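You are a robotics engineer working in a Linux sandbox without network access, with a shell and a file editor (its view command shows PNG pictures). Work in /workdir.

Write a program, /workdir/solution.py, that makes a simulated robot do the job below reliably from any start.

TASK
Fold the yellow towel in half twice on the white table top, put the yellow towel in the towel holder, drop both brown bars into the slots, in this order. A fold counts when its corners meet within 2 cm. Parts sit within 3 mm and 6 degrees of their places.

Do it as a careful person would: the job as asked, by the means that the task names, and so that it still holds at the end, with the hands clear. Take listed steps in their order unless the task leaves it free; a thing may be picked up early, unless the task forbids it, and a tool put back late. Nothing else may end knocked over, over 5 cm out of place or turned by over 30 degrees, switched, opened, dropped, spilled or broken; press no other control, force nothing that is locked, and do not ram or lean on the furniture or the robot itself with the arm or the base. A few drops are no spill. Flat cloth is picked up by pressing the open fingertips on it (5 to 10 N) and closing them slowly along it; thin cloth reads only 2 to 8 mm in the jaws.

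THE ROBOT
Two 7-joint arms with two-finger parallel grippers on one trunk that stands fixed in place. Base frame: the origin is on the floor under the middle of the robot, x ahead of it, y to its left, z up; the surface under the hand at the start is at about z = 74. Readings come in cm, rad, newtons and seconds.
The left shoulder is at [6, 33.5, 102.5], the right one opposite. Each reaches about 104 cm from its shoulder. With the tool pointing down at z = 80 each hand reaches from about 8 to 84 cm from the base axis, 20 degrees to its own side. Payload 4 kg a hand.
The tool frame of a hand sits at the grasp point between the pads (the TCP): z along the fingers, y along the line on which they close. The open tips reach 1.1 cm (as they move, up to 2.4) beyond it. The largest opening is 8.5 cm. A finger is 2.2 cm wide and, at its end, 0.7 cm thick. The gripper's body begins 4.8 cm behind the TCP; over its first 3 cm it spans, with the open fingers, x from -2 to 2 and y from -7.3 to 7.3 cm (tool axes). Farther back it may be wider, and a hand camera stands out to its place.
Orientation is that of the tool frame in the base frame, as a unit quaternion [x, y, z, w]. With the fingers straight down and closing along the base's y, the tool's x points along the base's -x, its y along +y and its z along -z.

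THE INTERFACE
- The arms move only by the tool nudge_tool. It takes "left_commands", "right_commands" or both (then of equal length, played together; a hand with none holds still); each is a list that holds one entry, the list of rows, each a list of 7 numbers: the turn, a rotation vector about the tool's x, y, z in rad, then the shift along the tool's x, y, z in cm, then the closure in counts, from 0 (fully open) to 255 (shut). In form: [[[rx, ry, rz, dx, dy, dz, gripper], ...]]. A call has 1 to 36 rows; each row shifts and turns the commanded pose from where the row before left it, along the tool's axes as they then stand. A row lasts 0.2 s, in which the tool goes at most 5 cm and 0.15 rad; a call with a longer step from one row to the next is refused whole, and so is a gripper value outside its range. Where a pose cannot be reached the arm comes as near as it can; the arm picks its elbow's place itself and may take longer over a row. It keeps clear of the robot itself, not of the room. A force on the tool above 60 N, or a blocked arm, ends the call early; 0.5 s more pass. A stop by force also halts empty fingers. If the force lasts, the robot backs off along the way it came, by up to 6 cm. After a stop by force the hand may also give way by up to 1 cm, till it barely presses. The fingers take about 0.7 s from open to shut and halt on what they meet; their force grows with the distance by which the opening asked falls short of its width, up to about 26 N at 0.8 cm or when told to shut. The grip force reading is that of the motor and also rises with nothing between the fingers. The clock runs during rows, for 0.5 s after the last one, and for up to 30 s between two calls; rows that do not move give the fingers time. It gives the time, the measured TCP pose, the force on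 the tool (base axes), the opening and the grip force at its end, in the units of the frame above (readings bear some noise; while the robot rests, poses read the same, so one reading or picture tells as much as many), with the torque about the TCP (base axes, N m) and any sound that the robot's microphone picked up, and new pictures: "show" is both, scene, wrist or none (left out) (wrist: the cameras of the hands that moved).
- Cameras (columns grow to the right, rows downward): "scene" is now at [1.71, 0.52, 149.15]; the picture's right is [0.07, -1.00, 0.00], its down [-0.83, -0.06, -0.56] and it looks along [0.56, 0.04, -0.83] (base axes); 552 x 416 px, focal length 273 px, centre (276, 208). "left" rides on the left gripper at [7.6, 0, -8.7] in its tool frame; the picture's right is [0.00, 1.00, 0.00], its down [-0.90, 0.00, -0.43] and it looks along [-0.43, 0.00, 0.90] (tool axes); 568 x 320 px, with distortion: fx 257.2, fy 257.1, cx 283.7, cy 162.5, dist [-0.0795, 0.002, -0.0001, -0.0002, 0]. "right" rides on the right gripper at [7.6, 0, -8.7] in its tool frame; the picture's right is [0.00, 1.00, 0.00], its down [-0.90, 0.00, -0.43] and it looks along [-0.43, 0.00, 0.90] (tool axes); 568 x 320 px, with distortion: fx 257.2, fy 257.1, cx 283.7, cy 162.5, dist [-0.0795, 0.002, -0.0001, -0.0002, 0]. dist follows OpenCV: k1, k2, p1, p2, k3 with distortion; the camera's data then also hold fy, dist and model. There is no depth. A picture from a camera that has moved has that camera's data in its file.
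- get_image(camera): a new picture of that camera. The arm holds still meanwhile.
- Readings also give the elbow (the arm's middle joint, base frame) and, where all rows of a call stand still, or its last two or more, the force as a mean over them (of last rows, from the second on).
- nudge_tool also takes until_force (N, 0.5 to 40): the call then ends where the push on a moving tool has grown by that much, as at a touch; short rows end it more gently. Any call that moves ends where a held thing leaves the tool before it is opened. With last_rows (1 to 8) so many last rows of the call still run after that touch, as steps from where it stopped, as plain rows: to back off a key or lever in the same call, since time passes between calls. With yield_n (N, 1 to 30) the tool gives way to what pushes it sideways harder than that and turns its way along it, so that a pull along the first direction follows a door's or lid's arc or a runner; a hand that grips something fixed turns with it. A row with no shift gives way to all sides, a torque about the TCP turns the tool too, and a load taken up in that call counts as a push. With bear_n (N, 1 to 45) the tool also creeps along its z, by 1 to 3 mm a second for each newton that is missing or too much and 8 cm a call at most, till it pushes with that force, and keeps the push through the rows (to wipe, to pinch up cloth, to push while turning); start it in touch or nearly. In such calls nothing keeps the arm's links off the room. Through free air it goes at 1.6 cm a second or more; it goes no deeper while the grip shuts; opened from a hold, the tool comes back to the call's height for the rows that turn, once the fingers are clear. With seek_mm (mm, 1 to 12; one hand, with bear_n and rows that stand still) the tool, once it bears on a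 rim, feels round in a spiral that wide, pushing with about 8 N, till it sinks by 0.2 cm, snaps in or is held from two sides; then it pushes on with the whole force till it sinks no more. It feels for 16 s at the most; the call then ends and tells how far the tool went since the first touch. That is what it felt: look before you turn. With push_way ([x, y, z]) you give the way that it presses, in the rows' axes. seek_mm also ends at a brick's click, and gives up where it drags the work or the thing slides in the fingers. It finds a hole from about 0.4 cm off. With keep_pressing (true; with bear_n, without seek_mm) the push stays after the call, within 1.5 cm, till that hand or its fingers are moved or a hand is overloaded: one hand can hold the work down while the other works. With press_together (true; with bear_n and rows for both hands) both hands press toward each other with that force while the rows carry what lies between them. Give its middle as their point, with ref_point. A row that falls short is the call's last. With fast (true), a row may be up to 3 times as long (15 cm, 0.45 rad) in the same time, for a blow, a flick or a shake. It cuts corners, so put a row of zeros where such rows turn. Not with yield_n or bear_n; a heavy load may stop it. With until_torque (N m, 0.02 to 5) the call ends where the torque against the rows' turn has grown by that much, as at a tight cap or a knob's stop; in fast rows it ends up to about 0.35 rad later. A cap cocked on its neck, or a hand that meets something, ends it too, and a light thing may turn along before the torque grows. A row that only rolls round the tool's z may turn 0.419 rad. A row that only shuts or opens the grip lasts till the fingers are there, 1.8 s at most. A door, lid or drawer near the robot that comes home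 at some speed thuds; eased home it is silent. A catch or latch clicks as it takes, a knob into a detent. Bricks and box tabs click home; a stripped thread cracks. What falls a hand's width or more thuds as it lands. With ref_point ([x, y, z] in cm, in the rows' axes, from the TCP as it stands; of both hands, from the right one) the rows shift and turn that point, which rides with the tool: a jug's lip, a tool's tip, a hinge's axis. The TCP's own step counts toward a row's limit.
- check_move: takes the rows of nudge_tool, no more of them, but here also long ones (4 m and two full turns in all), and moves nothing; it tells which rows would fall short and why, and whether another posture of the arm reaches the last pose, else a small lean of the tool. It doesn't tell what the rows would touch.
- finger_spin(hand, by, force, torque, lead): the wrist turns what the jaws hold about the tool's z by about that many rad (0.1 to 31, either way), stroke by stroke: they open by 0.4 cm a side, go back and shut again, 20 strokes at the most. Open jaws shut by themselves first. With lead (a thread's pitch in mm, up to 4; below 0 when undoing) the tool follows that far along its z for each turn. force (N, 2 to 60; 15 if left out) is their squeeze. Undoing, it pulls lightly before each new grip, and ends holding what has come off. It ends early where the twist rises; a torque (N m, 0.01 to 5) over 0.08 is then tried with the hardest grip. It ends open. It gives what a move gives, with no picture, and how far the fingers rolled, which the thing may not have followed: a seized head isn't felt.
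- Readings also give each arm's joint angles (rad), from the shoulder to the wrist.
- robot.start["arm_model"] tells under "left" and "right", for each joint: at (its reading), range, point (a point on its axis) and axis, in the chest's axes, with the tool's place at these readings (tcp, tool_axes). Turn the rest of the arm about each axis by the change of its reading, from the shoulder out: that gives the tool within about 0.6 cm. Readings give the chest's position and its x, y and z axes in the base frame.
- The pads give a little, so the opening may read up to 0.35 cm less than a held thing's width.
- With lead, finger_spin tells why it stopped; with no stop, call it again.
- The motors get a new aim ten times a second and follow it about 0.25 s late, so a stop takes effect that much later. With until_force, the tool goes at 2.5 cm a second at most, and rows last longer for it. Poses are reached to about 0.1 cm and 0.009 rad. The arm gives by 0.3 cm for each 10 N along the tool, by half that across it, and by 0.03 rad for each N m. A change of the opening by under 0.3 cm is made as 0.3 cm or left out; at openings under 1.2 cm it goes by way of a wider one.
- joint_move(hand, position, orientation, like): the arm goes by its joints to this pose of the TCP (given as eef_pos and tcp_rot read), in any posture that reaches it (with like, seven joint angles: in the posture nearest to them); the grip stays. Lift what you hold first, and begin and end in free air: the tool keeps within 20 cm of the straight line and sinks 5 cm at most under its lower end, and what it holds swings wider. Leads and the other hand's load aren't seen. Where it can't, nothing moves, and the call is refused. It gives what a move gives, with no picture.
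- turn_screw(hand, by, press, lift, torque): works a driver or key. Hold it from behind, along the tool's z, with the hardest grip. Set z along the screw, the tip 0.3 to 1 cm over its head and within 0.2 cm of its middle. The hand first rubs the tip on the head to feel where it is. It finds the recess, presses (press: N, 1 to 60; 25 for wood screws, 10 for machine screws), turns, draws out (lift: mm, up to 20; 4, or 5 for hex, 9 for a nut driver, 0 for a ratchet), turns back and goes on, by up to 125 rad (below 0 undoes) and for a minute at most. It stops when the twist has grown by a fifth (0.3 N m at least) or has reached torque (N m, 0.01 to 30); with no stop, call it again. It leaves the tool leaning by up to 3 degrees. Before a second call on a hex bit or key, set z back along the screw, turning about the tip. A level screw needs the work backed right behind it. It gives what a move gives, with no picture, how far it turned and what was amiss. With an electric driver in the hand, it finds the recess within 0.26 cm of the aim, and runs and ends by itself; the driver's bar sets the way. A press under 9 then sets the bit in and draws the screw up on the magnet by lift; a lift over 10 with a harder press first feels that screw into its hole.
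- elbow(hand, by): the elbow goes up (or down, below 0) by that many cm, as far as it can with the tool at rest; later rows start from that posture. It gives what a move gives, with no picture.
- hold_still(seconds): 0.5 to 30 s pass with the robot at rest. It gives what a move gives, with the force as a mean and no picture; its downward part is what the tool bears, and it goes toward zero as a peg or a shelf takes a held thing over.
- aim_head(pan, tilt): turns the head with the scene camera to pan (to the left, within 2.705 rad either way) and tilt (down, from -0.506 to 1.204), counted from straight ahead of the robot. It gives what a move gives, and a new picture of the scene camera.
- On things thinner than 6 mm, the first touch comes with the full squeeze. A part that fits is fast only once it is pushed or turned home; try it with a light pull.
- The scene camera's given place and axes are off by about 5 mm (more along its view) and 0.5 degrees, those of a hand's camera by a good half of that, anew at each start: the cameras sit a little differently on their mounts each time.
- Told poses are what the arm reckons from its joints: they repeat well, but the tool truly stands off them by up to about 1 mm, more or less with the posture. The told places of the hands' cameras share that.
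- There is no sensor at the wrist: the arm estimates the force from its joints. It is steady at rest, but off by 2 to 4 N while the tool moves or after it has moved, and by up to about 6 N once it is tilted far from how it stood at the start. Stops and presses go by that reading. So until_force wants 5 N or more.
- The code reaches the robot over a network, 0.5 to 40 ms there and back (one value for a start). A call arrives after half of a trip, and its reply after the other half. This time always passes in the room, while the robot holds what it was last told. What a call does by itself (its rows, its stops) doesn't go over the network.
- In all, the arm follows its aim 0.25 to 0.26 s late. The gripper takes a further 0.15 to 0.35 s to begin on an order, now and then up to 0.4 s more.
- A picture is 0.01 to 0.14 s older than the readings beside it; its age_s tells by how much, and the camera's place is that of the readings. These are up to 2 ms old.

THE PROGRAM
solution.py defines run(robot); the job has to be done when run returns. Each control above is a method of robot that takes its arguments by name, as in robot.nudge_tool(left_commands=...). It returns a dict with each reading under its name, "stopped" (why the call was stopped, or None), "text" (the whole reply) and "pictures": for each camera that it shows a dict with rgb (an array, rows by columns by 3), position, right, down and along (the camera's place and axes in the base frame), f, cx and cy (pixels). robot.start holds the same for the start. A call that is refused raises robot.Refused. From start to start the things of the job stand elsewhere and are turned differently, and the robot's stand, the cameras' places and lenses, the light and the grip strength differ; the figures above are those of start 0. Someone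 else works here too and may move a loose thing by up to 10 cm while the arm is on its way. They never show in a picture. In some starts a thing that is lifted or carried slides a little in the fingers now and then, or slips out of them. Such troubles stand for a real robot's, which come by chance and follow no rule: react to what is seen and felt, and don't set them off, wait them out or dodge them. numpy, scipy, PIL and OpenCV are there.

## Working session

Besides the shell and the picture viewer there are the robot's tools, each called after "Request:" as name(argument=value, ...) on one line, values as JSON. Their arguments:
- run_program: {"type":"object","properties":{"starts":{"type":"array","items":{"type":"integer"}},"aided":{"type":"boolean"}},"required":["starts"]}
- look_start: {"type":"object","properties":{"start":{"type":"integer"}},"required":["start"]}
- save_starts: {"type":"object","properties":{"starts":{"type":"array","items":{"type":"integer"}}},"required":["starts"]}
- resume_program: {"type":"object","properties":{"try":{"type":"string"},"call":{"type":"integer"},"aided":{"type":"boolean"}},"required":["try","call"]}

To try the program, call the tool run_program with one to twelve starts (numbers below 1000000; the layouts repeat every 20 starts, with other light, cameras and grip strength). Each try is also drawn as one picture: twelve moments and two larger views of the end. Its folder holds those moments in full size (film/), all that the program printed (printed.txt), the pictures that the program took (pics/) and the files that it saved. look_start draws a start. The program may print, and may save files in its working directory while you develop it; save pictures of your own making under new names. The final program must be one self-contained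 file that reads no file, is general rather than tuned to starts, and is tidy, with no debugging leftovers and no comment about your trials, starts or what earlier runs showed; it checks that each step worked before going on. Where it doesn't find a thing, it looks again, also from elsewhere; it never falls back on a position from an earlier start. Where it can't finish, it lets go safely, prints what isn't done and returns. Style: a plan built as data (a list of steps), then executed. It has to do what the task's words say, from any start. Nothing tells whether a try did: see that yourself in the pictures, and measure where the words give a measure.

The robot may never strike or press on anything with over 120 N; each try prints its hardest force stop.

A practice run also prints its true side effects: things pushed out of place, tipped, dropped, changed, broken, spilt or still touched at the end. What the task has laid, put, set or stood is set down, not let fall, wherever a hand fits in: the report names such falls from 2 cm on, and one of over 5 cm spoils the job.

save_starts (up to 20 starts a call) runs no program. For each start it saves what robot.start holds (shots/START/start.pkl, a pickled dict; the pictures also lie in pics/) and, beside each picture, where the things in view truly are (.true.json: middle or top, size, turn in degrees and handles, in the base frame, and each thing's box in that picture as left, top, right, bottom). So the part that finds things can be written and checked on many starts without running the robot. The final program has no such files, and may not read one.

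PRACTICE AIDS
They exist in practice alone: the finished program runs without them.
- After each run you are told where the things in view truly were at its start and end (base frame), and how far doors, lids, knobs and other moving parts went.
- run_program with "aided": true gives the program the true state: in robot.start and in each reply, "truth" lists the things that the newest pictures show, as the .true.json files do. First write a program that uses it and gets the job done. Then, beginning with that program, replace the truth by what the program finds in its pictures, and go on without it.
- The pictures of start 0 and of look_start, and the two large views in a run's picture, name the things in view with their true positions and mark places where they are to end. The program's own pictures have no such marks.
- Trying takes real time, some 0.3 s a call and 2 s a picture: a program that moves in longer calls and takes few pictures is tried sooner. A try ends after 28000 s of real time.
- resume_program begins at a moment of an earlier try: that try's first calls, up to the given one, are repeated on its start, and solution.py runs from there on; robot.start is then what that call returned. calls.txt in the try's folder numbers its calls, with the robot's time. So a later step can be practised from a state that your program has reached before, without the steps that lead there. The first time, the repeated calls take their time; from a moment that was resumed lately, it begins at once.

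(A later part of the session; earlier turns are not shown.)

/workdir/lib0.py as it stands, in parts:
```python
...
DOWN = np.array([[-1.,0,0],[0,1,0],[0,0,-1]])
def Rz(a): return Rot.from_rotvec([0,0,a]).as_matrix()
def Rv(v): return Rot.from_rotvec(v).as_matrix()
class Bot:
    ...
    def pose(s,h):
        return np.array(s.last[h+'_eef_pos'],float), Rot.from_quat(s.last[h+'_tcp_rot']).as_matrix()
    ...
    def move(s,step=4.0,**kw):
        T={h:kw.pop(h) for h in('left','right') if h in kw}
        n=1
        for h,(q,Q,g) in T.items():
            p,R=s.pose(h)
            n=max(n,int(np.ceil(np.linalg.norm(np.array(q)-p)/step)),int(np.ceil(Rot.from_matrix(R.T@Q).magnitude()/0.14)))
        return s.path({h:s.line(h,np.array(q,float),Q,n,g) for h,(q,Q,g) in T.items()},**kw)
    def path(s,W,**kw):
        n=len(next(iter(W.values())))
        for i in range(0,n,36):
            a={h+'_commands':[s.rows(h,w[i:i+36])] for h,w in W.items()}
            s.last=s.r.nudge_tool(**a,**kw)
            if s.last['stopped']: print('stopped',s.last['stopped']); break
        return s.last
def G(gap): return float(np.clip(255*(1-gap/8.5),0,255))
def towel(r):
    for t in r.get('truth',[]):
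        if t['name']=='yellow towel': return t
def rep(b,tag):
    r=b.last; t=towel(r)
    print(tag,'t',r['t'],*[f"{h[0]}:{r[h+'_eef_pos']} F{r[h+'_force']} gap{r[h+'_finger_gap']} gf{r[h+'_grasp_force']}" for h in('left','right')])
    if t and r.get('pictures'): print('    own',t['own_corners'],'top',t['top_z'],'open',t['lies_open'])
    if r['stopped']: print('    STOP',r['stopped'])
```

View /workdir/v/a.png

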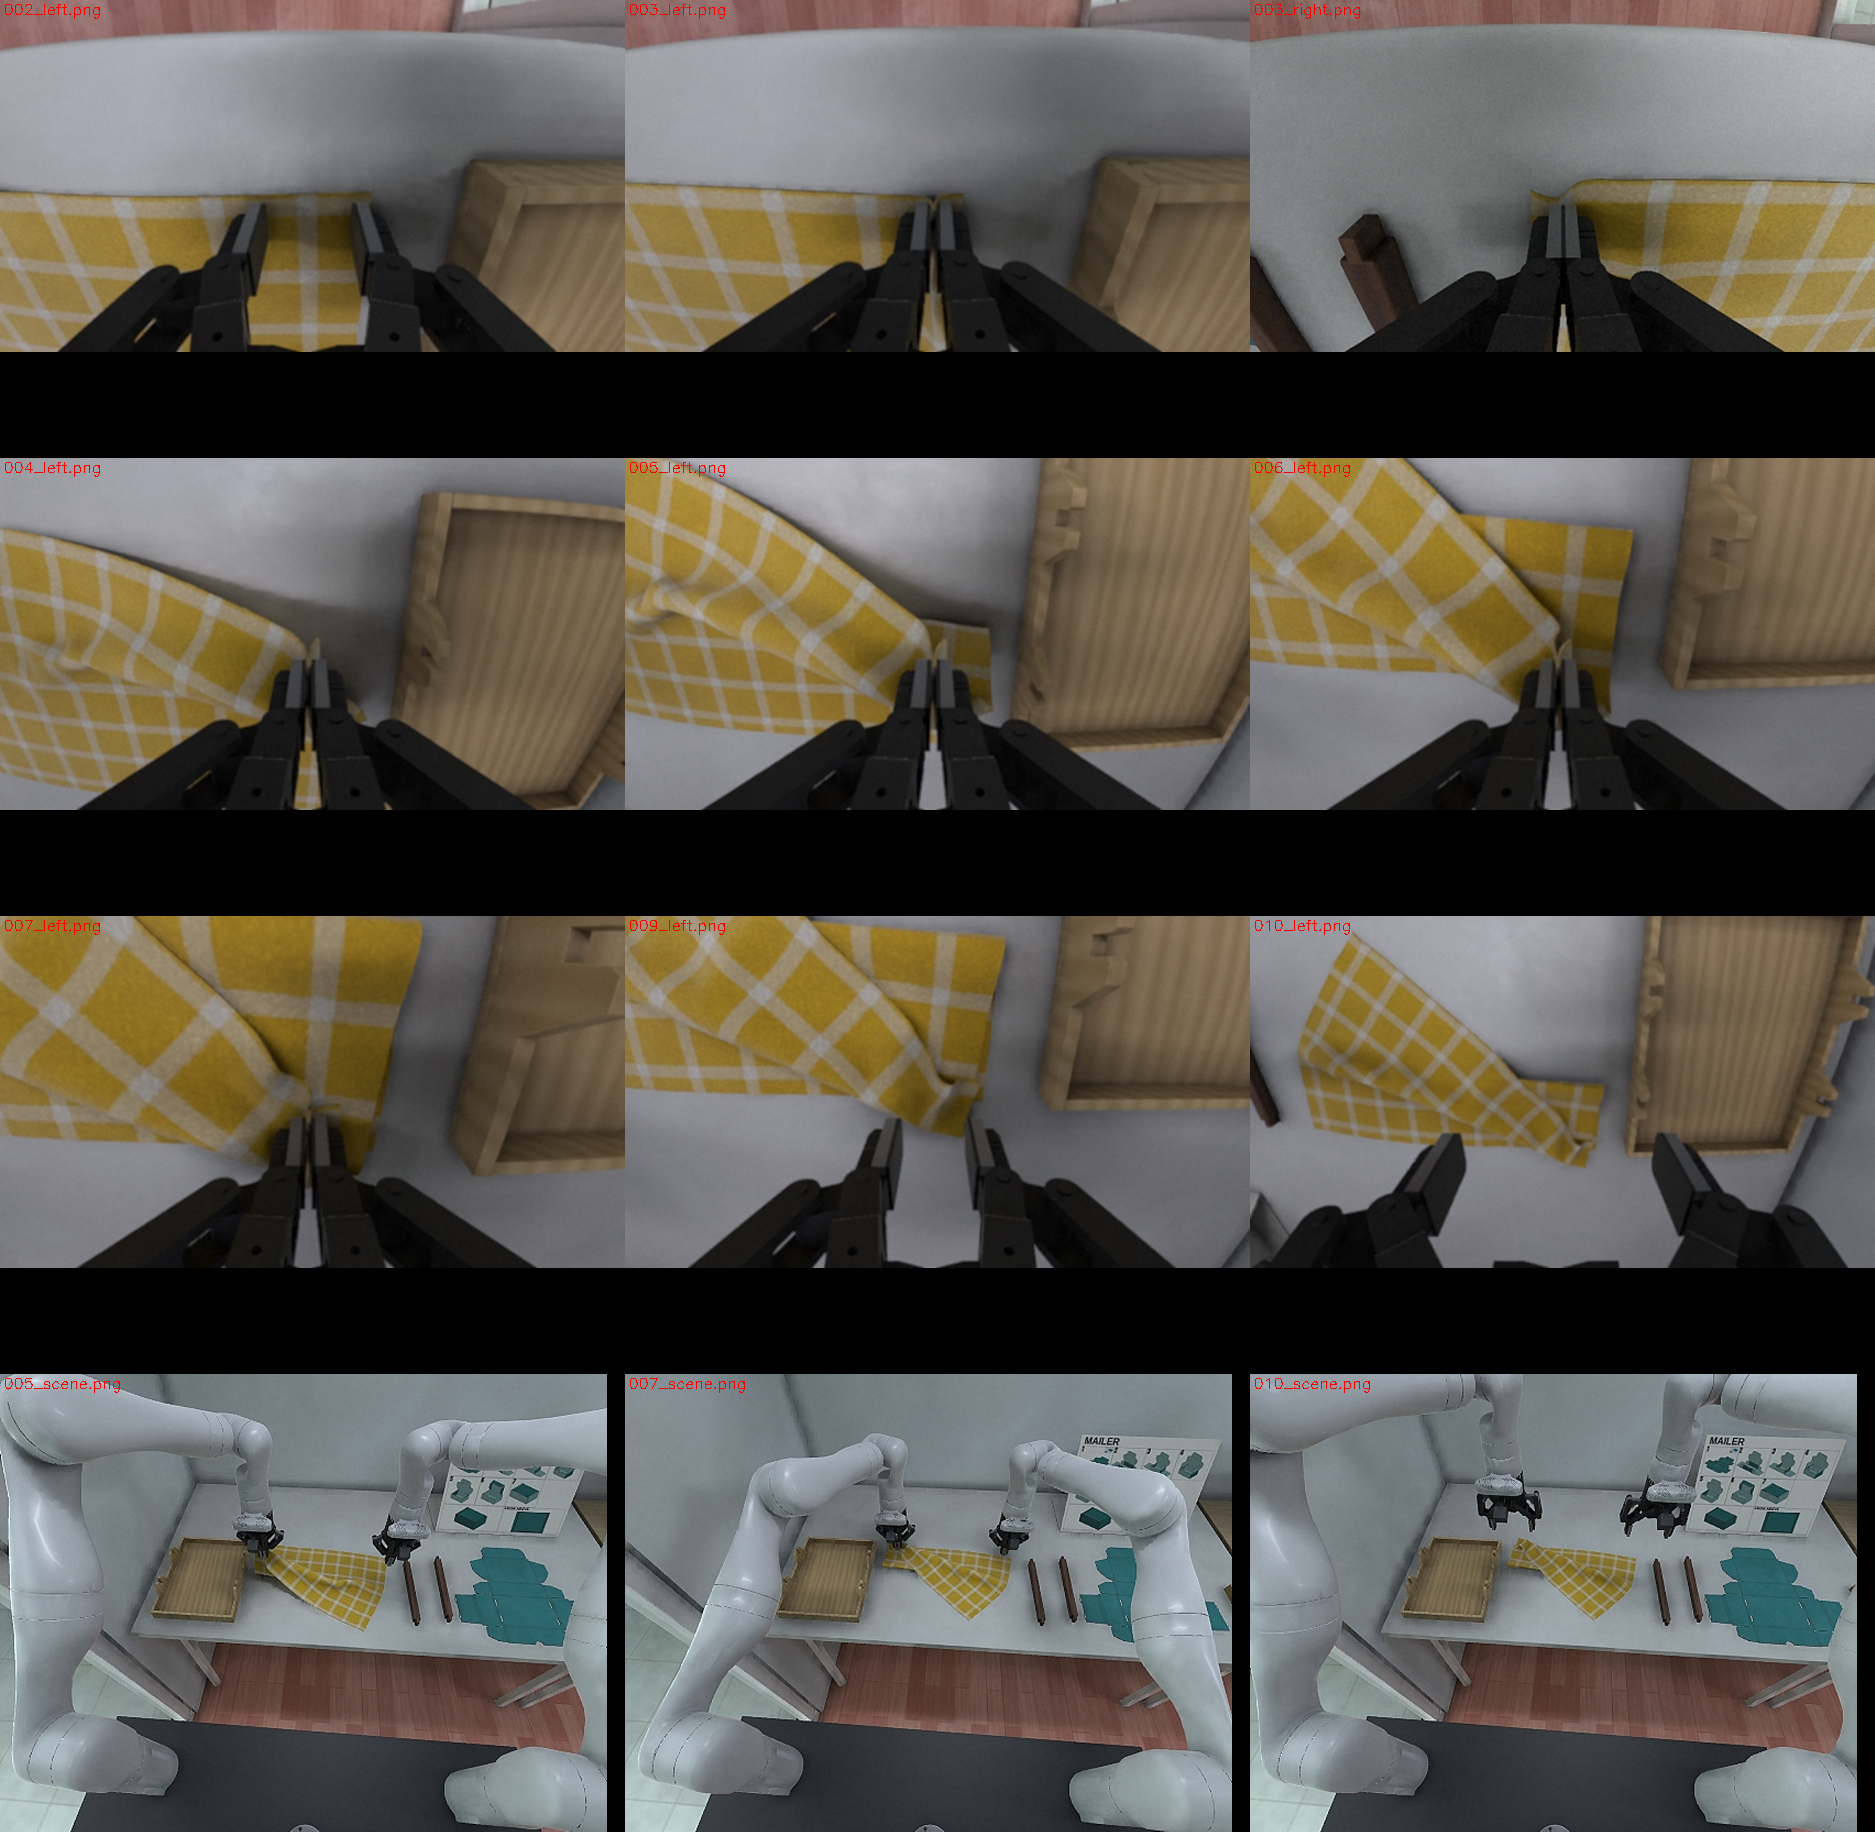

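```bash
cd /workdir; cat >> lib0.py <<'EOF'
def hold(b,gs,**kw):
    a={h+'_commands':[[[0,0,0,0,0,0,float(x)] for x in g]] for h,g in gs.items()}
    b.last=b.r.nudge_tool(**a,**kw); return b.last
def tipz(gap): return 2.4-1.3*(gap/8.5)**2.2
def U(v): v=np.array(v,float); return v/np.linalg.norm(v)
Z=np.array([0,0,1.])
def tcp(tip,R): return tip-R[:,2]*2.4
EOF
cat lib0.py > solution.py; cat >> solution.py <<'EOF'
V={(50,-1.5):dict(yaw=0,gap=3.5,a=0.6,s=2.2,tilt=0),
   (50,3.5):dict(yaw=0,gap=3.5,a=0.6,s=2.2,tilt=40),
   (55,-1.5):dict(yaw=90,gap=3.5,a=1.5,s=1.2,tilt=0),
   (55,3.5):dict(yaw=90,gap=3.5,a=1.5,s=1.2,tilt=40),}
def run(robot):
    b=Bot(robot)
    t=towel(robot.start); v=V[tuple(t['centre'][:2])]; print(v)
    c=np.array(t['own_corners']); gap=v['gap']
    src={'left':c[0],'right':c[3]}; dst={'left':c[1],'right':c[2]}; sg={'left':1,'right':-1}
    R0={h:Rz(sg[h]*np.radians(v['yaw']))@DOWN for h in sg}
    P={h:src[h]+[-v['a'],-sg[h]*v['s'],0] for h in sg}
    up=lambda p,z:np.array([p[0],p[1],z])
    b.move(**{h:(up(P[h],82),R0[h],G(gap)) for h in sg})
    b.move(**{h:(up(P[h],76.7),R0[h],G(gap)) for h in sg})
    hold(b,{h:[G(gap)]*10 for h in sg},bear_n=7); rep(b,'bear')
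    hold(b,{h:list(np.linspace(G(gap),255,12))+[255]*2 for h in sg},bear_n=7,show='both'); rep(b,'closed')
    E={h:dst[h]+[v['a'],-sg[h]*v['s'],0] for h in sg}
    for t0,t1 in ((0,.5),(.5,.85),(.85,1)):
        W={}
        for h in sg:
            W[h]=[]
            for t in np.linspace(t0,t1,int((t1-t0)*30)+1)[1:]:
                u=(1-np.cos(np.pi*t))/2
                tip=P[h]+(E[h]-P[h])*u; tip[2]=74.2+11*np.sin(np.pi*t)+t*(0.8+v['tilt']/50)
                R=Rv([0,-np.radians(v['tilt'])*u,0])@R0[h]
                W[h].append((tcp(tip,R),R,255))
        b.path(W,show='both'); rep(b,'arc%.2f'%t1)
    hold(b,{h:list(np.linspace(255,G(2.5),5)) for h in sg},show='both'); rep(b,'open')
    b.move(**{h:(b.pose(h)[0]-b.pose(h)[1][:,2]*6,b.pose(h)[1],G(2.5)) for h in sg},step=1.5,show='both'); rep(b,'up')
    b.move(**{h:(up(dst[h]+[4,-sg[h]*5,0],88),DOWN,0) for h in sg},show='both'); rep(b,'look')
EOF
```

```text
(no output)
```

Request:
run_program(starts=[6,5,11,12], aided=true)

```text
start 6: the program ran to its end; ended at 30 s after 10 calls; force stops 0; side effects: none; picture: runs/004_start6/film.png
truly, at the start (base frame, cm): yellow towel middle [50.0, -1.5, 74.1], its own corners [[64.6, 19.3, 74.1], [35.4, 19.3, 74.1], [35.4, -22.1, 74.1], [64.7, -22.4, 74.1]], 99% lying open; white table top top [63.5, -21.5, 74.0], turned 90.0 degrees; towel holder top [49.0, 35.5, 74.8], turned 90.0 degrees; holder bar middle [43.8, -25.8, 75.0], turned 174.0 degrees; holder bar middle [51.7, -37.3, 75.0], turned 157.0 degrees; towel holder middle [49.0, 35.5, 77.0], turned -90.0 degrees; teal mailer left inner wall middle [43.5, -43.8, 74.1], turned to 0.0 degrees (shut 90.0, open 0.0); teal mailer left wall top middle [43.5, -46.7, 74.1], turned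 to 0.0 degrees (shut 90.0, open 0.0); teal mailer left outer wall middle [43.5, -49.7, 74.1], turned to -0.0 degrees (shut 90.0, open 0.0); teal mailer left back ear middle [51.4, -50.4, 74.1], turned to 0.0 degrees (shut 90.0, open 0.0); teal mailer left lid wing middle [59.6, -51.6, 74.1], turned to 0.0 degrees (shut 90.0, open 0.0); teal mailer left front ear middle [35.6, -50.4, 74.1], turned to -0.0 degrees (shut 90.0, open 0.0)
truly, at the end (base frame, cm): yellow towel middle [43.8, -4.2, 74.4], its own corners [[63.0, 4.6, 74.1], [38.1, 18.6, 74.1], [37.1, -23.1, 74.1], [35.7, -22.8, 74.1]], 58% lying open; white table top top [63.5, -21.5, 74.0], turned 90.0 degrees; towel holder top [49.0, 35.5, 74.8], turned 90.0 degrees; holder bar middle [43.8, -25.8, 75.0], turned 174.0 degrees; holder bar middle [51.7, -37.3, 75.0], turned 157.0 degrees; towel holder middle [49.0, 35.5, 77.0], turned -90.0 degrees; teal mailer left inner wall middle [43.5, -43.8, 74.1], turned to 0.0 degrees (shut 90.0, open 0.0); teal mailer left wall top middle [43.5, -46.7, 74.1], turned to 0.0 degrees (shut 90.0, open 0.0); teal mailer left outer wall middle [43.5, -49.7, 74.1], turned to -0.0 degrees (shut 90.0, open 0.0); teal mailer left front ear middle [35.6, -50.4, 74.1], turned to -0.0 degrees (shut 90.0, open 0.0); teal mailer left back ear middle [51.4, -50.4, 74.1], turned to 0.0 degrees (shut 90.0, open 0.0); teal mailer left lid wing middle [59.6, -51.6, 74.1], turned to 0.0 degrees (shut 90.0, open 0.0)
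truly, parts that move: teal mailer left inner wall turns from 90 (shut) to 0 (open) degrees: 0 at the start, 0 to 0 on the way, 0 at the end; teal mailer left wall top turns from 90 (shut) to 0 (open) degrees: 0 at the start, 0 to 0 on the way, 0 at the end; teal mailer left outer wall turns from 90 (shut) to 0 (open) degrees: -0 at the start, -0 to -0 on the way, -0 at the end; teal mailer left back ear turns from 90 (shut) to 0 (open) degrees: 0 at the start, 0 to 0 on the way, 0 at the end; teal mailer left lid wing turns from 90 (shut) to 0 (open) degrees: 0 at the start, 0 to 0 on the way, 0 at the end; teal mailer left front ear turns from 90 (shut) to 0 (open) degrees: -0 at the start, -0 to -0 on the way, -0 at the end; teal mailer tuck flap turns from 90 (shut) to 0 (open) degrees: -0 at the start, -0 to -0 on the way, -0 at the end; teal mailer lid turns from 90 (shut) to 0 (open) degrees: -0 at the start, -0 to -0 on the way, -0 at the end
{'yaw': 0, 'gap': 3.5, 'a': 0.6, 's': 2.2, 'tilt': 0}
bear t 5.6 l:[64.14, 17.14, 76.46] F[-1.3, -0.1, 7.3] gap3.52 gf0.7 r:[64.14, -20.3, 76.42] F[0.5, -1.3, 7.1] gap3.55 gf0.2
closed t 12.3 l:[64.18, 17.02, 76.56] F[-1.0, -0.5, 6.9] gap0.0 gf22.4 r:[64.2, -20.1, 76.54] F[1.1, 2.7, 6.2] gap0.2 gf27.8
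    own [[64.4, 17.6, 74.1], [36.5, 18.7, 74.1], [37.1, -23.0, 74.1], [64.6, -20.8, 74.0]] top 75.8 open 0.95
arc0.50 t 15.9 l:[49.9, 17.22, 87.54] F[-0.1, -0.9, -0.5] gap0.0 gf22.7 r:[50.05, -20.24, 87.61] F[2.5, 1.1, 0.9] gap0.2 gf28.4
    own [[65.9, 9.7, 74.1], [38.0, 18.6, 74.1], [37.0, -23.0, 74.1], [50.2, -21.3, 84.1]] top 86.3 open 0.71
arc0.85 t 18.4 l:[37.5, 17.07, 82.2] F[-0.5, -0.8, 0.7] gap0.0 gf22.6 r:[37.37, -19.79, 82.32] F[1.5, 0.5, -0.4] gap0.2 gf27.9
    own [[63.3, 4.9, 74.1], [38.1, 18.6, 74.1], [37.0, -23.1, 74.1], [37.5, -20.8, 78.6]] top 81.0 open 0.57
arc1.00 t 19.8 l:[35.97, 17.09, 77.44] F[-1.3, -0.7, 0.1] gap0.0 gf23.1 r:[36.03, -19.94, 77.4] F[2.4, 1.1, 1.7] gap0.2 gf28.4
    own [[63.0, 4.6, 74.1], [38.1, 18.6, 74.1], [37.1, -23.2, 74.1], [36.5, -21.2, 74.4]] top 76.5 open 0.58
open t 26.6 l:[35.96, 17.08, 77.41] F[-1.4, -0.8, 0.0] gap2.48 gf0.0 r:[36.06, -19.95, 77.41] F[2.1, 0.8, 0.9] gap2.48 gf0.0
    own [[63.0, 4.6, 74.1], [38.1, 18.6, 74.1], [37.1, -23.1, 74.1], [36.6, -21.6, 74.5]] top 76.4 open 0.58
up t 28.1 l:[35.98, 17.09, 83.4] F[-0.3, -0.2, 0.0] gap2.48 gf0.1 r:[36.1, -19.94, 83.38] F[1.3, -0.7, -0.4] gap2.48 gf0.2
    own [[63.0, 4.6, 74.1], [38.1, 18.6, 74.1], [37.1, -23.1, 74.1], [35.7, -22.8, 74.1]] top 76.4 open 0.58
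look t 29.6 l:[39.39, 14.3, 88.02] F[-0.2, -0.5, -0.6] gap8.53 gf0.0 r:[39.38, -17.08, 88.0] F[0.8, -0.5, -0.7] gap8.53 gf0.0
    own [[63.0, 4.6, 74.1], [38.1, 18.6, 74.1], [37.1, -23.1, 74.1], [35.7, -22.8, 74.1]] top 76.4 open 0.58

start 5: the program crashed; ended at 22 s after 7 calls; force stops 0; side effects: yellow towel is still touched; picture: runs/004_start5/film.png
truly, at the start (base frame, cm): yellow towel middle [50.0, 3.5, 74.1], its own corners [[64.7, 24.3, 74.1], [35.4, 24.3, 74.1], [35.3, -17.1, 74.1], [64.6, -17.4, 74.1]], 99% lying open; white table top top [63.5, -16.5, 74.0], turned 90.0 degrees; towel holder top [49.0, 40.5, 74.8], turned 90.0 degrees; holder bar middle [42.3, -20.3, 75.0], turned -175.0 degrees; holder bar middle [54.1, -27.4, 75.0], turned -167.0 degrees; towel holder middle [49.0, 40.5, 77.0], turned -90.0 degrees
truly, at the end (base frame, cm): yellow towel middle [46.5, 7.2, 75.4], its own corners [[43.5, 22.7, 84.1], [36.5, 24.7, 74.1], [39.9, -16.3, 74.1], [66.5, -3.2, 74.3]], 65% lying open; white table top top [63.5, -16.5, 74.0], turned 90.0 degrees; towel holder top [49.0, 40.5, 74.8], turned 90.0 degrees; holder bar middle [42.3, -20.3, 75.0], turned -175.0 degrees; holder bar middle [54.1, -27.4, 75.0], turned -167.0 degrees; towel holder middle [49.0, 40.5, 77.0], turned -90.0 degrees; teal mailer left inner wall middle [43.5, -38.8, 74.1], turned to 0.0 degrees (shut 90.0, open 0.0); teal mailer left wall top middle [43.5, -41.8, 74.1], turned to 0.0 degrees (shut 90.0, open 0.0); teal mailer left outer wall middle [43.5, -44.7, 74.1], turned to -0.0 degrees (shut 90.0, open 0.0); teal mailer left front ear middle [35.6, -45.4, 74.1], turned to -0.0 degrees (shut 90.0, open 0.0); teal mailer left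 back ear middle [51.4, -45.4, 74.1], turned to 0.0 degrees (shut 90.0, open 0.0); teal mailer left lid wing middle [59.6, -46.6, 74.1], turned to 0.0 degrees (shut 90.0, open 0.0); teal mailer middle [43.5, -56.0, 74.1], turned -90.0 degrees; teal mailer front wall middle [35.5, -56.0, 74.1], turned to 0.0 degrees (shut 90.0, open 0.0); teal mailer back wall middle [51.6, -56.0, 74.1], turned to -0.0 degrees (shut 90.0, open 0.0)
truly, parts that move: teal mailer left inner wall turns from 90 (shut) to 0 (open) degrees: 0 at the start, 0 to 0 on the way, 0 at the end; teal mailer left lid wing turns from 90 (shut) to 0 (open) degrees: 0 at the start, 0 to 0 on the way, 0 at the end; teal mailer left back ear turns from 90 (shut) to 0 (open) degrees: 0 at the start, 0 to 0 on the way, 0 at the end; teal mailer left wall top turns from 90 (shut) to 0 (open) degrees: 0 at the start, 0 to 0 on the way, 0 at the end; teal mailer left outer wall turns from 90 (shut) to 0 (open) degrees: -0 at the start, -0 to -0 on the way, -0 at the end; teal mailer tuck flap turns from 90 (shut) to 0 (open) degrees: -0 at the start, -0 to -0 on the way, -0 at the end; teal mailer lid turns from 90 (shut) to 0 (open) degrees: -0 at the start, -0 to -0 on the way, -0 at the end; teal mailer left front ear turns from 90 (shut) to 0 (open) degrees: -0 at the start, -0 to -0 on the way, -0 at the end
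{'yaw': 0, 'gap': 3.5, 'a': 0.6, 's': 2.2, 'tilt': 40}
bear t 6.5 l:[64.17, 22.16, 76.39] F[-0.1, 1.3, 7.9] gap3.55 gf1.0 r:[64.07, -15.12, 76.41] F[-1.0, 0.1, 6.7] gap3.55 gf0.1
closed t 11.2 l:[64.24, 21.8, 76.54] F[0.5, -0.2, 1.8] gap0.29 gf1.4 r:[64.19, -14.88, 76.55] F[-0.6, 1.7, 0.0] gap0.36 gf0.8
    own [[64.4, 22.4, 74.1], [36.6, 24.7, 74.1], [35.6, -16.8, 74.1], [64.5, -15.6, 74.1]] top 75.6 open 0.97
    STOP stopped in row 11 (left hand): the held thing left the tool; the commanded pose is now the measured one
arc0.50 t 15.6 l:[49.23, 22.13, 88.07] F[-0.1, 1.4, 0.3] gap0.15 gf43.1 r:[49.08, -15.06, 88.22] F[-1.3, -0.5, -2.2] gap0.0 gf34.1
    own [[51.6, 22.8, 85.5], [36.5, 24.7, 74.1], [38.7, -16.6, 74.1], [67.1, -8.0, 74.1]] top 85.8 open 0.75
arc0.85 t 22.0 l:[40.72, 21.99, 86.32] F[1.3, 1.8, 1.1] gap0.15 gf42.6 r:[40.1, -14.96, 86.05] F[0.0, -0.3, -3.2] gap0.0 gf35.2
    own [[43.5, 22.7, 84.2], [36.5, 24.7, 74.1], [39.9, -16.3, 74.1], [66.5, -3.2, 74.3]] top 84.2 open 0.65
Traceback (most recent call last):
  File "solution.py", line 77, in run
    b.path(W,show='both'); rep(b,'arc%.2f'%t1)
    ~~~~~~^^^^^^^^^^^^^^^
  File "solution.py", line 32, in path
    s.last=s.r.nudge_tool(**a,**kw)
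           ~~~~~~~~~~~~~~^^^^^^^^^^
Refused: row 1 steps farther than a row can; nothing moved

start 11: the program ran to its end; ended at 25 s after 10 calls; force stops 0; side effects: none; picture: runs/004_start11/film.png
truly, at the start (base frame, cm): yellow towel middle [55.0, -1.5, 74.1], its own corners [[69.6, 19.3, 74.1], [40.4, 19.3, 74.1], [40.4, -22.1, 74.1], [69.7, -22.4, 74.1]], 99% lying open; white table top top [68.5, -21.5, 74.0], turned 90.0 degrees; towel holder top [54.0, 35.5, 74.8], turned 90.0 degrees; holder bar middle [62.4, -27.2, 75.0], turned -172.0 degrees; holder bar middle [55.7, -37.3, 75.0], turned -10.0 degrees; teal mailer left inner wall middle [48.5, -43.8, 74.1], turned to 0.0 degrees (shut 90.0, open 0.0); teal mailer left wall top middle [48.5, -46.7, 74.1], turned to 0.0 degrees (shut 90.0, open 0.0); towel holder middle [54.0, 35.5, 77.0], turned -90.0 degrees; teal mailer left outer wall middle [48.5, -49.7, 74.1], turned to -0.0 degrees (shut 90.0, open 0.0); teal mailer left front ear middle [40.6, -50.4, 74.1], turned to -0.0 degrees (shut 90.0, open 0.0); teal mailer left back ear middle [56.4, -50.4, 74.1], turned to 0.0 degrees (shut 90.0, open 0.0); teal mailer left lid wing middle [64.6, -51.6, 74.1], turned to 0.0 degrees (shut 90.0, open 0.0)
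truly, at the end (base frame, cm): yellow towel middle [46.5, -1.5, 74.4], its own corners [[43.1, 19.1, 74.9], [41.0, 19.0, 74.1], [41.8, -22.3, 74.1], [43.0, -21.9, 74.9]], 44% lying open; white table top top [68.5, -21.5, 74.0], turned 90.0 degrees; towel holder top [54.0, 35.5, 74.8], turned 90.0 degrees; holder bar middle [68.6, -30.3, 75.0], turned -170.0 degrees; holder bar middle [55.7, -37.3, 75.0], turned -10.0 degrees; towel holder middle [54.0, 35.5, 77.0], turned -90.0 degrees; teal mailer left inner wall middle [48.5, -43.8, 74.1], turned to 0.0 degrees (shut 90.0, open 0.0); teal mailer left wall top middle [48.5, -46.7, 74.1], turned to 0.0 degrees (shut 90.0, open 0.0); teal mailer left outer wall middle [48.5, -49.7, 74.1], turned to -0.0 degrees (shut 90.0, open 0.0); teal mailer left front ear middle [40.6, -50.4, 74.1], turned to -0.0 degrees (shut 90.0, open 0.0); teal mailer left back ear middle [56.4, -50.4, 74.1], turned to 0.0 degrees (shut 90.0, open 0.0); teal mailer left lid wing middle [64.6, -51.6, 74.1], turned to 0.0 degrees (shut 90.0, open 0.0)
truly, parts that move: teal mailer left inner wall turns from 90 (shut) to 0 (open) degrees: 0 at the start, 0 to 0 on the way, 0 at the end; teal mailer left wall top turns from 90 (shut) to 0 (open) degrees: 0 at the start, 0 to 0 on the way, 0 at the end; teal mailer left outer wall turns from 90 (shut) to 0 (open) degrees: -0 at the start, -0 to -0 on the way, -0 at the end; teal mailer left front ear turns from 90 (shut) to 0 (open) degrees: -0 at the start, -0 to -0 on the way, -0 at the end; teal mailer left back ear turns from 90 (shut) to 0 (open) degrees: 0 at the start, 0 to 0 on the way, 0 at the end; teal mailer left lid wing turns from 90 (shut) to 0 (open) degrees: 0 at the start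, 0 to 0 on the way, 0 at the end; teal mailer tuck flap turns from 90 (shut) to 0 (open) degrees: -0 at the start, -0 to -0 on the way, -0 at the end; teal mailer lid turns from 90 (shut) to 0 (open) degrees: -0 at the start, -0 to -0 on the way, -0 at the end
{'yaw': 90, 'gap': 3.5, 'a': 1.5, 's': 1.2, 'tilt': 0}
bear t 6.4 l:[68.12, 18.13, 76.45] F[0.5, 0.3, 7.0] gap3.52 gf1.1 r:[68.26, -21.2, 76.43] F[-1.9, -1.0, 7.4] gap3.52 gf1.5
closed t 10.1 l:[68.23, 18.06, 76.57] F[-0.1, 0.2, 2.9] gap0.24 gf17.0 r:[68.3, -21.22, 76.58] F[0.2, -0.6, 0.6] gap0.36 gf0.1
    own [[68.3, 19.2, 74.1], [41.4, 19.2, 74.1], [41.8, -22.3, 74.1], [68.4, -22.2, 74.1]] top 75.5 open 0.97
    STOP stopped in row 11 (right hand): the held thing left the tool; the commanded pose is now the measured one
arc0.50 t 13.7 l:[55.03, 18.05, 88.0] F[0.0, -0.4, 0.3] gap0.24 gf16.5 r:[55.04, -21.12, 87.95] F[-0.7, -0.4, -0.4] gap0.24 gf42.6
    own [[55.1, 19.2, 85.5], [41.4, 19.2, 74.1], [41.8, -22.3, 74.1], [55.1, -22.1, 85.5]] top 86.9 open 0.55
arc0.85 t 16.3 l:[43.23, 18.15, 82.26] F[1.1, 0.0, 0.9] gap0.24 gf16.9 r:[43.28, -20.87, 82.28] F[0.5, -0.5, -0.1] gap0.24 gf43.0
    own [[43.3, 19.3, 79.7], [41.4, 19.2, 74.1], [41.8, -22.3, 74.1], [43.3, -21.8, 79.8]] top 81.3 open 0.42
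arc1.00 t 17.6 l:[42.0, 18.12, 77.38] F[1.2, 0.4, 1.5] gap0.24 gf16.4 r:[41.89, -20.94, 77.39] F[0.1, -0.4, 1.3] gap0.24 gf42.9
    own [[42.0, 19.3, 74.9], [41.0, 19.1, 74.1], [41.8, -22.3, 74.1], [42.0, -21.9, 74.9]] top 76.4 open 0.44
open t 20.4 l:[41.98, 18.08, 77.4] F[0.1, 0.3, 1.7] gap2.52 gf0.0 r:[41.99, -20.92, 77.42] F[-0.8, -0.6, 0.8] gap2.52 gf0.1
    own [[43.1, 19.1, 74.9], [41.0, 19.0, 74.1], [41.8, -22.3, 74.1], [43.0, -21.9, 74.9]] top 76.4 open 0.44
up t 21.9 l:[41.96, 18.14, 83.43] F[0.2, -0.4, 0.0] gap2.52 gf0.0 r:[41.92, -20.9, 83.42] F[-0.5, -1.2, 0.4] gap2.52 gf0.0
    own [[43.1, 19.1, 74.9], [41.0, 19.0, 74.1], [41.8, -22.3, 74.1], [43.0, -21.9, 74.9]] top 76.4 open 0.44
look t 24.9 l:[44.4, 14.26, 87.93] F[-0.2, 0.0, 1.2] gap8.52 gf0.1 r:[44.39, -17.09, 87.99] F[-0.3, -1.0, -0.4] gap8.48 gf0.0
    own [[43.1, 19.1, 74.9], [41.0, 19.0, 74.1], [41.8, -22.3, 74.1], [43.0, -21.9, 74.9]] top 76.4 open 0.44

start 12: the program ran to its end; ended at 35 s after 10 calls; force stops 0; side effects: none; picture: runs/004_start12/film.png
truly, at the start (base frame, cm): yellow towel middle [55.0, 3.5, 74.1], its own corners [[69.7, 24.3, 74.1], [40.4, 24.3, 74.1], [40.3, -17.1, 74.1], [69.6, -17.4, 74.1]], 99% lying open; white table top top [68.5, -16.5, 74.0], turned 90.0 degrees; towel holder top [54.0, 40.5, 74.8], turned 90.0 degrees; holder bar middle [62.2, -23.7, 75.0], turned 174.0 degrees; holder bar middle [50.9, -30.8, 75.0], turned 169.0 degrees; towel holder middle [54.0, 40.5, 77.0], turned -90.0 degrees; teal mailer left inner wall middle [48.5, -38.8, 74.1], turned to 0.0 degrees (shut 90.0, open 0.0); teal mailer left wall top middle [48.5, -41.8, 74.1], turned to 0.0 degrees (shut 90.0, open 0.0); teal mailer left outer wall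 middle [48.5, -44.7, 74.1], turned to -0.0 degrees (shut 90.0, open 0.0); teal mailer left back ear middle [56.4, -45.4, 74.1], turned to 0.0 degrees (shut 90.0, open 0.0); teal mailer left front ear middle [40.6, -45.4, 74.1], turned to -0.0 degrees (shut 90.0, open 0.0); teal mailer left lid wing middle [64.6, -46.6, 74.1], turned to 0.0 degrees (shut 90.0, open 0.0)
truly, at the end (base frame, cm): yellow towel middle [46.9, 3.6, 74.4], its own corners [[46.2, 24.5, 74.4], [41.5, 24.2, 74.1], [41.7, -17.2, 74.1], [43.3, -16.9, 74.5]], 43% lying open; white table top top [68.5, -16.5, 74.0], turned 90.0 degrees; towel holder top [54.0, 40.5, 74.8], turned 90.0 degrees; holder bar middle [62.2, -23.7, 75.0], turned 174.0 degrees; holder bar middle [50.9, -30.8, 75.0], turned 169.0 degrees; towel holder middle [54.0, 40.5, 77.0], turned -90.0 degrees; teal mailer left inner wall middle [48.5, -38.8, 74.1], turned to 0.0 degrees (shut 90.0, open 0.0); teal mailer left wall top middle [48.5, -41.8, 74.1], turned to 0.0 degrees (shut 90.0, open 0.0); teal mailer left outer wall middle [48.5, -44.7, 74.1], turned to -0.0 degrees (shut 90.0, open 0.0); teal mailer left front ear middle [40.6, -45.4, 74.1], turned to -0.0 degrees (shut 90.0, open 0.0); teal mailer left back ear middle [56.4, -45.4, 74.1], turned to 0.0 degrees (shut 90.0, open 0.0); teal mailer front wall middle [40.5, -56.0, 74.1], turned to 0.0 degrees (shut 90.0, open 0.0); teal mailer middle [48.5, -56.0, 74.1], turned -90.0 degrees
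truly, parts that move: teal mailer left inner wall turns from 90 (shut) to 0 (open) degrees: 0 at the start, 0 to 0 on the way, 0 at the end; teal mailer left wall top turns from 90 (shut) to 0 (open) degrees: 0 at the start, 0 to 0 on the way, 0 at the end; teal mailer left outer wall turns from 90 (shut) to 0 (open) degrees: -0 at the start, -0 to -0 on the way, -0 at the end; teal mailer left back ear turns from 90 (shut) to 0 (open) degrees: 0 at the start, 0 to 0 on the way, 0 at the end; teal mailer left front ear turns from 90 (shut) to 0 (open) degrees: -0 at the start, -0 to -0 on the way, -0 at the end; teal mailer left lid wing turns from 90 (shut) to 0 (open) degrees: 0 at the start, 0 to 0 on the way, 0 at the end; teal mailer lid turns from 90 (shut) to 0 (open) degrees: -0 at the start, -0 to -0 on the way, -0 at the end; teal mailer tuck flap turns from 90 (shut) to 0 (open) degrees: -0 at the start, -0 to -0 on the way, -0 at the end
{'yaw': 90, 'gap': 3.5, 'a': 1.5, 's': 1.2, 'tilt': 40}
bear t 6.3 l:[68.23, 23.1, 76.37] F[0.1, 2.7, 6.5] gap3.56 gf1.1 r:[68.16, -16.13, 76.42] F[0.3, -1.0, 7.5] gap3.6 gf1.6
closed t 14.9 l:[68.27, 23.08, 76.5] F[-1.0, -1.0, 6.2] gap0.29 gf4.4 r:[68.19, -16.08, 76.56] F[0.5, -2.0, 7.2] gap0.29 gf6.0
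    own [[68.4, 24.3, 74.1], [41.6, 24.3, 74.1], [41.8, -17.3, 74.1], [68.2, -17.2, 74.1]] top 75.5 open 0.96
arc0.50 t 18.5 l:[54.15, 23.11, 87.76] F[1.1, 0.9, 0.4] gap0.29 gf4.2 r:[54.09, -16.08, 87.86] F[2.6, 0.1, -0.2] gap0.29 gf5.8
    own [[55.1, 24.3, 85.5], [41.5, 24.2, 74.1], [41.8, -17.2, 74.1], [54.9, -17.1, 85.6]] top 87.0 open 0.55
arc0.85 t 25.9 l:[43.75, 23.03, 84.41] F[0.9, 1.8, 0.0] gap0.29 gf4.7 r:[42.52, -15.97, 83.39] F[1.7, 0.2, -0.3] gap0.29 gf5.6
    own [[45.2, 24.2, 82.5], [41.5, 24.2, 74.1], [41.8, -17.2, 74.1], [44.0, -17.1, 81.5]] top 83.6 open 0.41
arc1.00 t 29.1 l:[43.76, 23.04, 84.42] F[1.0, 1.9, 0.1] gap0.29 gf4.5 r:[41.15, -15.96, 81.28] F[2.5, 0.2, 0.4] gap0.29 gf5.6
    own [[45.3, 24.2, 82.5], [41.5, 24.2, 74.1], [41.8, -17.2, 74.1], [42.7, -17.0, 79.4]] top 83.6 open 0.42
open t 31.2 l:[43.76, 23.07, 84.38] F[1.8, 2.6, -0.3] gap2.48 gf0.1 r:[41.13, -15.91, 81.34] F[2.7, 0.5, 0.1] gap2.48 gf0.1
    own [[46.2, 24.5, 74.4], [41.5, 24.2, 74.1], [41.7, -17.2, 74.1], [43.3, -16.9, 74.5]] top 76.0 open 0.43
up t 32.2 l:[42.61, 22.91, 86.3] F[-0.2, 0.9, 0.0] gap2.48 gf0.1 r:[40.32, -15.73, 82.49] F[1.8, -0.1, -1.2] gap2.48 gf0.1
    own [[46.2, 24.5, 74.4], [41.5, 24.2, 74.1], [41.7, -17.2, 74.1], [43.3, -16.9, 74.5]] top 76.0 open 0.43
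stopped stopped in row 8 (left hand): the arm was blocked (upper arm on something outside); the commanded pose is now the measured one
look t 35.0 l:[43.62, 20.81, 87.72] F[0.7, 3.0, 1.7] gap8.53 gf0.0 r:[42.38, -13.83, 85.41] F[1.4, -1.0, -0.2] gap8.53 gf0.0
    own [[46.2, 24.5, 74.4], [41.5, 24.2, 74.1], [41.7, -17.2, 74.1], [43.3, -16.9, 74.5]] top 76.0 open 0.43
    STOP stopped in row 8 (left hand): the arm was blocked (upper arm on something outside); the commanded pose is now the measured one
```

```bash
cd /workdir; ls runs; for d in $(ls -d runs/* | tail -4); do echo $d; cut -c1-200 $d/printed.txt; done
```

```text
002_start0
003_start0
004_start11
004_start12
004_start5
004_start6
runs/004_start11
{'yaw': 90, 'gap': 3.5, 'a': 1.5, 's': 1.2, 'tilt': 0}
bear t 6.4 l:[68.12, 18.13, 76.45] F[0.5, 0.3, 7.0] gap3.52 gf1.1 r:[68.26, -21.2, 76.43] F[-1.9, -1.0, 7.4] gap3.52 gf1.5
closed t 10.1 l:[68.23, 18.06, 76.57] F[-0.1, 0.2, 2.9] gap0.24 gf17.0 r:[68.3, -21.22, 76.58] F[0.2, -0.6, 0.6] gap0.36 gf0.1
    own [[68.3, 19.2, 74.1], [41.4, 19.2, 74.1], [41.8, -22.3, 74.1], [68.4, -22.2, 74.1]] top 75.5 open 0.97
    STOP stopped in row 11 (right hand): the held thing left the tool; the commanded pose is now the measured one
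arc0.50 t 13.7 l:[55.03, 18.05, 88.0] F[0.0, -0.4, 0.3] gap0.24 gf16.5 r:[55.04, -21.12, 87.95] F[-0.7, -0.4, -0.4] gap0.24 gf42.6
    own [[55.1, 19.2, 85.5], [41.4, 19.2, 74.1], [41.8, -22.3, 74.1], [55.1, -22.1, 85.5]] top 86.9 open 0.55
arc0.85 t 16.3 l:[43.23, 18.15, 82.26] F[1.1, 0.0, 0.9] gap0.24 gf16.9 r:[43.28, -20.87, 82.28] F[0.5, -0.5, -0.1] gap0.24 gf43.0
    own [[43.3, 19.3, 79.7], [41.4, 19.2, 74.1], [41.8, -22.3, 74.1], [43.3, -21.8, 79.8]] top 81.3 open 0.42
arc1.00 t 17.6 l:[42.0, 18.12, 77.38] F[1.2, 0.4, 1.5] gap0.24 gf16.4 r:[41.89, -20.94, 77.39] F[0.1, -0.4, 1.3] gap0.24 gf42.9
    own [[42.0, 19.3, 74.9], [41.0, 19.1, 74.1], [41.8, -22.3, 74.1], [42.0, -21.9, 74.9]] top 76.4 open 0.44
open t 20.4 l:[41.98, 18.08, 77.4] F[0.1, 0.3, 1.7] gap2.52 gf0.0 r:[41.99, -20.92, 77.42] F[-0.8, -0.6, 0.8] gap2.52 gf0.1
    own [[43.1, 19.1, 74.9], [41.0, 19.0, 74.1], [41.8, -22.3, 74.1], [43.0, -21.9, 74.9]] top 76.4 open 0.44
up t 21.9 l:[41.96, 18.14, 83.43] F[0.2, -0.4, 0.0] gap2.52 gf0.0 r:[41.92, -20.9, 83.42] F[-0.5, -1.2, 0.4] gap2.52 gf0.0
    own [[43.1, 19.1, 74.9], [41.0, 19.0, 74.1], [41.8, -22.3, 74.1], [43.0, -21.9, 74.9]] top 76.4 open 0.44
look t 24.9 l:[44.4, 14.26, 87.93] F[-0.2, 0.0, 1.2] gap8.52 gf0.1 r:[44.39, -17.09, 87.99] F[-0.3, -1.0, -0.4] gap8.48 gf0.0
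    own [[43.1, 19.1, 74.9], [41.0, 19.0, 74.1], [41.8, -22.3, 74.1], [43.0, -21.9, 74.9]] top 76.4 open 0.44
runs/004_start12
{'yaw': 90, 'gap': 3.5, 'a': 1.5, 's': 1.2, 'tilt': 40}
bear t 6.3 l:[68.23, 23.1, 76.37] F[0.1, 2.7, 6.5] gap3.56 gf1.1 r:[68.16, -16.13, 76.42] F[0.3, -1.0, 7.5] gap3.6 gf1.6
closed t 14.9 l:[68.27, 23.08, 76.5] F[-1.0, -1.0, 6.2] gap0.29 gf4.4 r:[68.19, -16.08, 76.56] F[0.5, -2.0, 7.2] gap0.29 gf6.0
    own [[68.4, 24.3, 74.1], [41.6, 24.3, 74.1], [41.8, -17.3, 74.1], [68.2, -17.2, 74.1]] top 75.5 open 0.96
arc0.50 t 18.5 l:[54.15, 23.11, 87.76] F[1.1, 0.9, 0.4] gap0.29 gf4.2 r:[54.09, -16.08, 87.86] F[2.6, 0.1, -0.2] gap0.29 gf5.8
    own [[55.1, 24.3, 85.5], [41.5, 24.2, 74.1], [41.8, -17.2, 74.1], [54.9, -17.1, 85.6]] top 87.0 open 0.55
arc0.85 t 25.9 l:[43.75, 23.03, 84.41] F[0.9, 1.8, 0.0] gap0.29 gf4.7 r:[42.52, -15.97, 83.39] F[1.7, 0.2, -0.3] gap0.29 gf5.6
    own [[45.2, 24.2, 82.5], [41.5, 24.2, 74.1], [41.8, -17.2, 74.1], [44.0, -17.1, 81.5]] top 83.6 open 0.41
arc1.00 t 29.1 l:[43.76, 23.04, 84.42] F[1.0, 1.9, 0.1] gap0.29 gf4.5 r:[41.15, -15.96, 81.28] F[2.5, 0.2, 0.4] gap0.29 gf5.6
    own [[45.3, 24.2, 82.5], [41.5, 24.2, 74.1], [41.8, -17.2, 74.1], [42.7, -17.0, 79.4]] top 83.6 open 0.42
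open t 31.2 l:[43.76, 23.07, 84.38] F[1.8, 2.6, -0.3] gap2.48 gf0.1 r:[41.13, -15.91, 81.34] F[2.7, 0.5, 0.1] gap2.48 gf0.1
    own [[46.2, 24.5, 74.4], [41.5, 24.2, 74.1], [41.7, -17.2, 74.1], [43.3, -16.9, 74.5]] top 76.0 open 0.43
up t 32.2 l:[42.61, 22.91, 86.3] F[-0.2, 0.9, 0.0] gap2.48 gf0.1 r:[40.32, -15.73, 82.49] F[1.8, -0.1, -1.2] gap2.48 gf0.1
    own [[46.2, 24.5, 74.4], [41.5, 24.2, 74.1], [41.7, -17.2, 74.1], [43.3, -16.9, 74.5]] top 76.0 open 0.43
stopped stopped in row 8 (left hand): the arm was blocked (upper arm on something outside); the commanded pose is now the measured one
look t 35.0 l:[43.62, 20.81, 87.72] F[0.7, 3.0, 1.7] gap8.53 gf0.0 r:[42.38, -13.83, 85.41] F[1.4, -1.0, -0.2] gap8.53 gf0.0
    own [[46.2, 24.5, 74.4], [41.5, 24.2, 74.1], [41.7, -17.2, 74.1], [43.3, -16.9, 74.5]] top 76.0 open 0.43
    STOP stopped in row 8 (left hand): the arm was blocked (upper arm on something outside); the commanded pose is now the measured one
runs/004_start5
{'yaw': 0, 'gap': 3.5, 'a': 0.6, 's': 2.2, 'tilt': 40}
bear t 6.5 l:[64.17, 22.16, 76.39] F[-0.1, 1.3, 7.9] gap3.55 gf1.0 r:[64.07, -15.12, 76.41] F[-1.0, 0.1, 6.7] gap3.55 gf0.1
closed t 11.2 l:[64.24, 21.8, 76.54] F[0.5, -0.2, 1.8] gap0.29 gf1.4 r:[64.19, -14.88, 76.55] F[-0.6, 1.7, 0.0] gap0.36 gf0.8
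    own [[64.4, 22.4, 74.1], [36.6, 24.7, 74.1], [35.6, -16.8, 74.1], [64.5, -15.6, 74.1]] top 75.6 open 0.97
    STOP stopped in row 11 (left hand): the held thing left the tool; the commanded pose is now the measured one
arc0.50 t 15.6 l:[49.23, 22.13, 88.07] F[-0.1, 1.4, 0.3] gap0.15 gf43.1 r:[49.08, -15.06, 88.22] F[-1.3, -0.5, -2.2] gap0.0 gf34.1
    own [[51.6, 22.8, 85.5], [36.5, 24.7, 74.1], [38.7, -16.6, 74.1], [67.1, -8.0, 74.1]] top 85.8 open 0.75
arc0.85 t 22.0 l:[40.72, 21.99, 86.32] F[1.3, 1.8, 1.1] gap0.15 gf42.6 r:[40.1, -14.96, 86.05] F[0.0, -0.3, -3.2] gap0.0 gf35.2
    own [[43.5, 22.7, 84.2], [36.5, 24.7, 74.1], [39.9, -16.3, 74.1], [66.5, -3.2, 74.3]] top 84.2 open 0.65
Traceback (most recent call last):
  File "solution.py", line 77, in run
    b.path(W,show='both'); rep(b,'arc%.2f'%t1)
    ~~~~~~^^^^^^^^^^^^^^^
  File "solution.py", line 32, in path
    s.last=s.r.nudge_tool(**a,**kw)
           ~~~~~~~~~~~~~~^^^^^^^^^^
Refused: row 1 steps farther than a row can; nothing moved
runs/004_start6
{'yaw': 0, 'gap': 3.5, 'a': 0.6, 's': 2.2, 'tilt': 0}
bear t 5.6 l:[64.14, 17.14, 76.46] F[-1.3, -0.1, 7.3] gap3.52 gf0.7 r:[64.14, -20.3, 76.42] F[0.5, -1.3, 7.1] gap3.55 gf0.2
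closed t 12.3 l:[64.18, 17.02, 76.56] F[-1.0, -0.5, 6.9] gap0.0 gf22.4 r:[64.2, -20.1, 76.54] F[1.1, 2.7, 6.2] gap0.2 gf27.8
    own [[64.4, 17.6, 74.1], [36.5, 18.7, 74.1], [37.1, -23.0, 74.1], [64.6, -20.8, 74.0]] top 75.8 open 0.95
arc0.50 t 15.9 l:[49.9, 17.22, 87.54] F[-0.1, -0.9, -0.5] gap0.0 gf22.7 r:[50.05, -20.24, 87.61] F[2.5, 1.1, 0.9] gap0.2 gf28.4
    own [[65.9, 9.7, 74.1], [38.0, 18.6, 74.1], [37.0, -23.0, 74.1], [50.2, -21.3, 84.1]] top 86.3 open 0.71
arc0.85 t 18.4 l:[37.5, 17.07, 82.2] F[-0.5, -0.8, 0.7] gap0.0 gf22.6 r:[37.37, -19.79, 82.32] F[1.5, 0.5, -0.4] gap0.2 gf27.9
    own [[63.3, 4.9, 74.1], [38.1, 18.6, 74.1], [37.0, -23.1, 74.1], [37.5, -20.8, 78.6]] top 81.0 open 0.57
arc1.00 t 19.8 l:[35.97, 17.09, 77.44] F[-1.3, -0.7, 0.1] gap0.0 gf23.1 r:[36.03, -19.94, 77.4] F[2.4, 1.1, 1.7] gap0.2 gf28.4
    own [[63.0, 4.6, 74.1], [38.1, 18.6, 74.1], [37.1, -23.2, 74.1], [36.5, -21.2, 74.4]] top 76.5 open 0.58
open t 26.6 l:[35.96, 17.08, 77.41] F[-1.4, -0.8, 0.0] gap2.48 gf0.0 r:[36.06, -19.95, 77.41] F[2.1, 0.8, 0.9] gap2.48 gf0.0
    own [[63.0, 4.6, 74.1], [38.1, 18.6, 74.1], [37.1, -23.1, 74.1], [36.6, -21.6, 74.5]] top 76.4 open 0.58
up t 28.1 l:[35.98, 17.09, 83.4] F[-0.3, -0.2, 0.0] gap2.48 gf0.1 r:[36.1, -19.94, 83.38] F[1.3, -0.7, -0.4] gap2.48 gf0.2
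    own [[63.0, 4.6, 74.1], [38.1, 18.6, 74.1], [37.1, -23.1, 74.1], [35.7, -22.8, 74.1]] top 76.4 open 0.58
look t 29.6 l:[39.39, 14.3, 88.02] F[-0.2, -0.5, -0.6] gap8.53 gf0.0 r:[39.38, -17.08, 88.0] F[0.8, -0.5, -0.7] gap8.53 gf0.0
    own [[63.0, 4.6, 74.1], [38.1, 18.6, 74.1], [37.1, -23.1, 74.1], [35.7, -22.8, 74.1]] top 76.4 open 0.58
```

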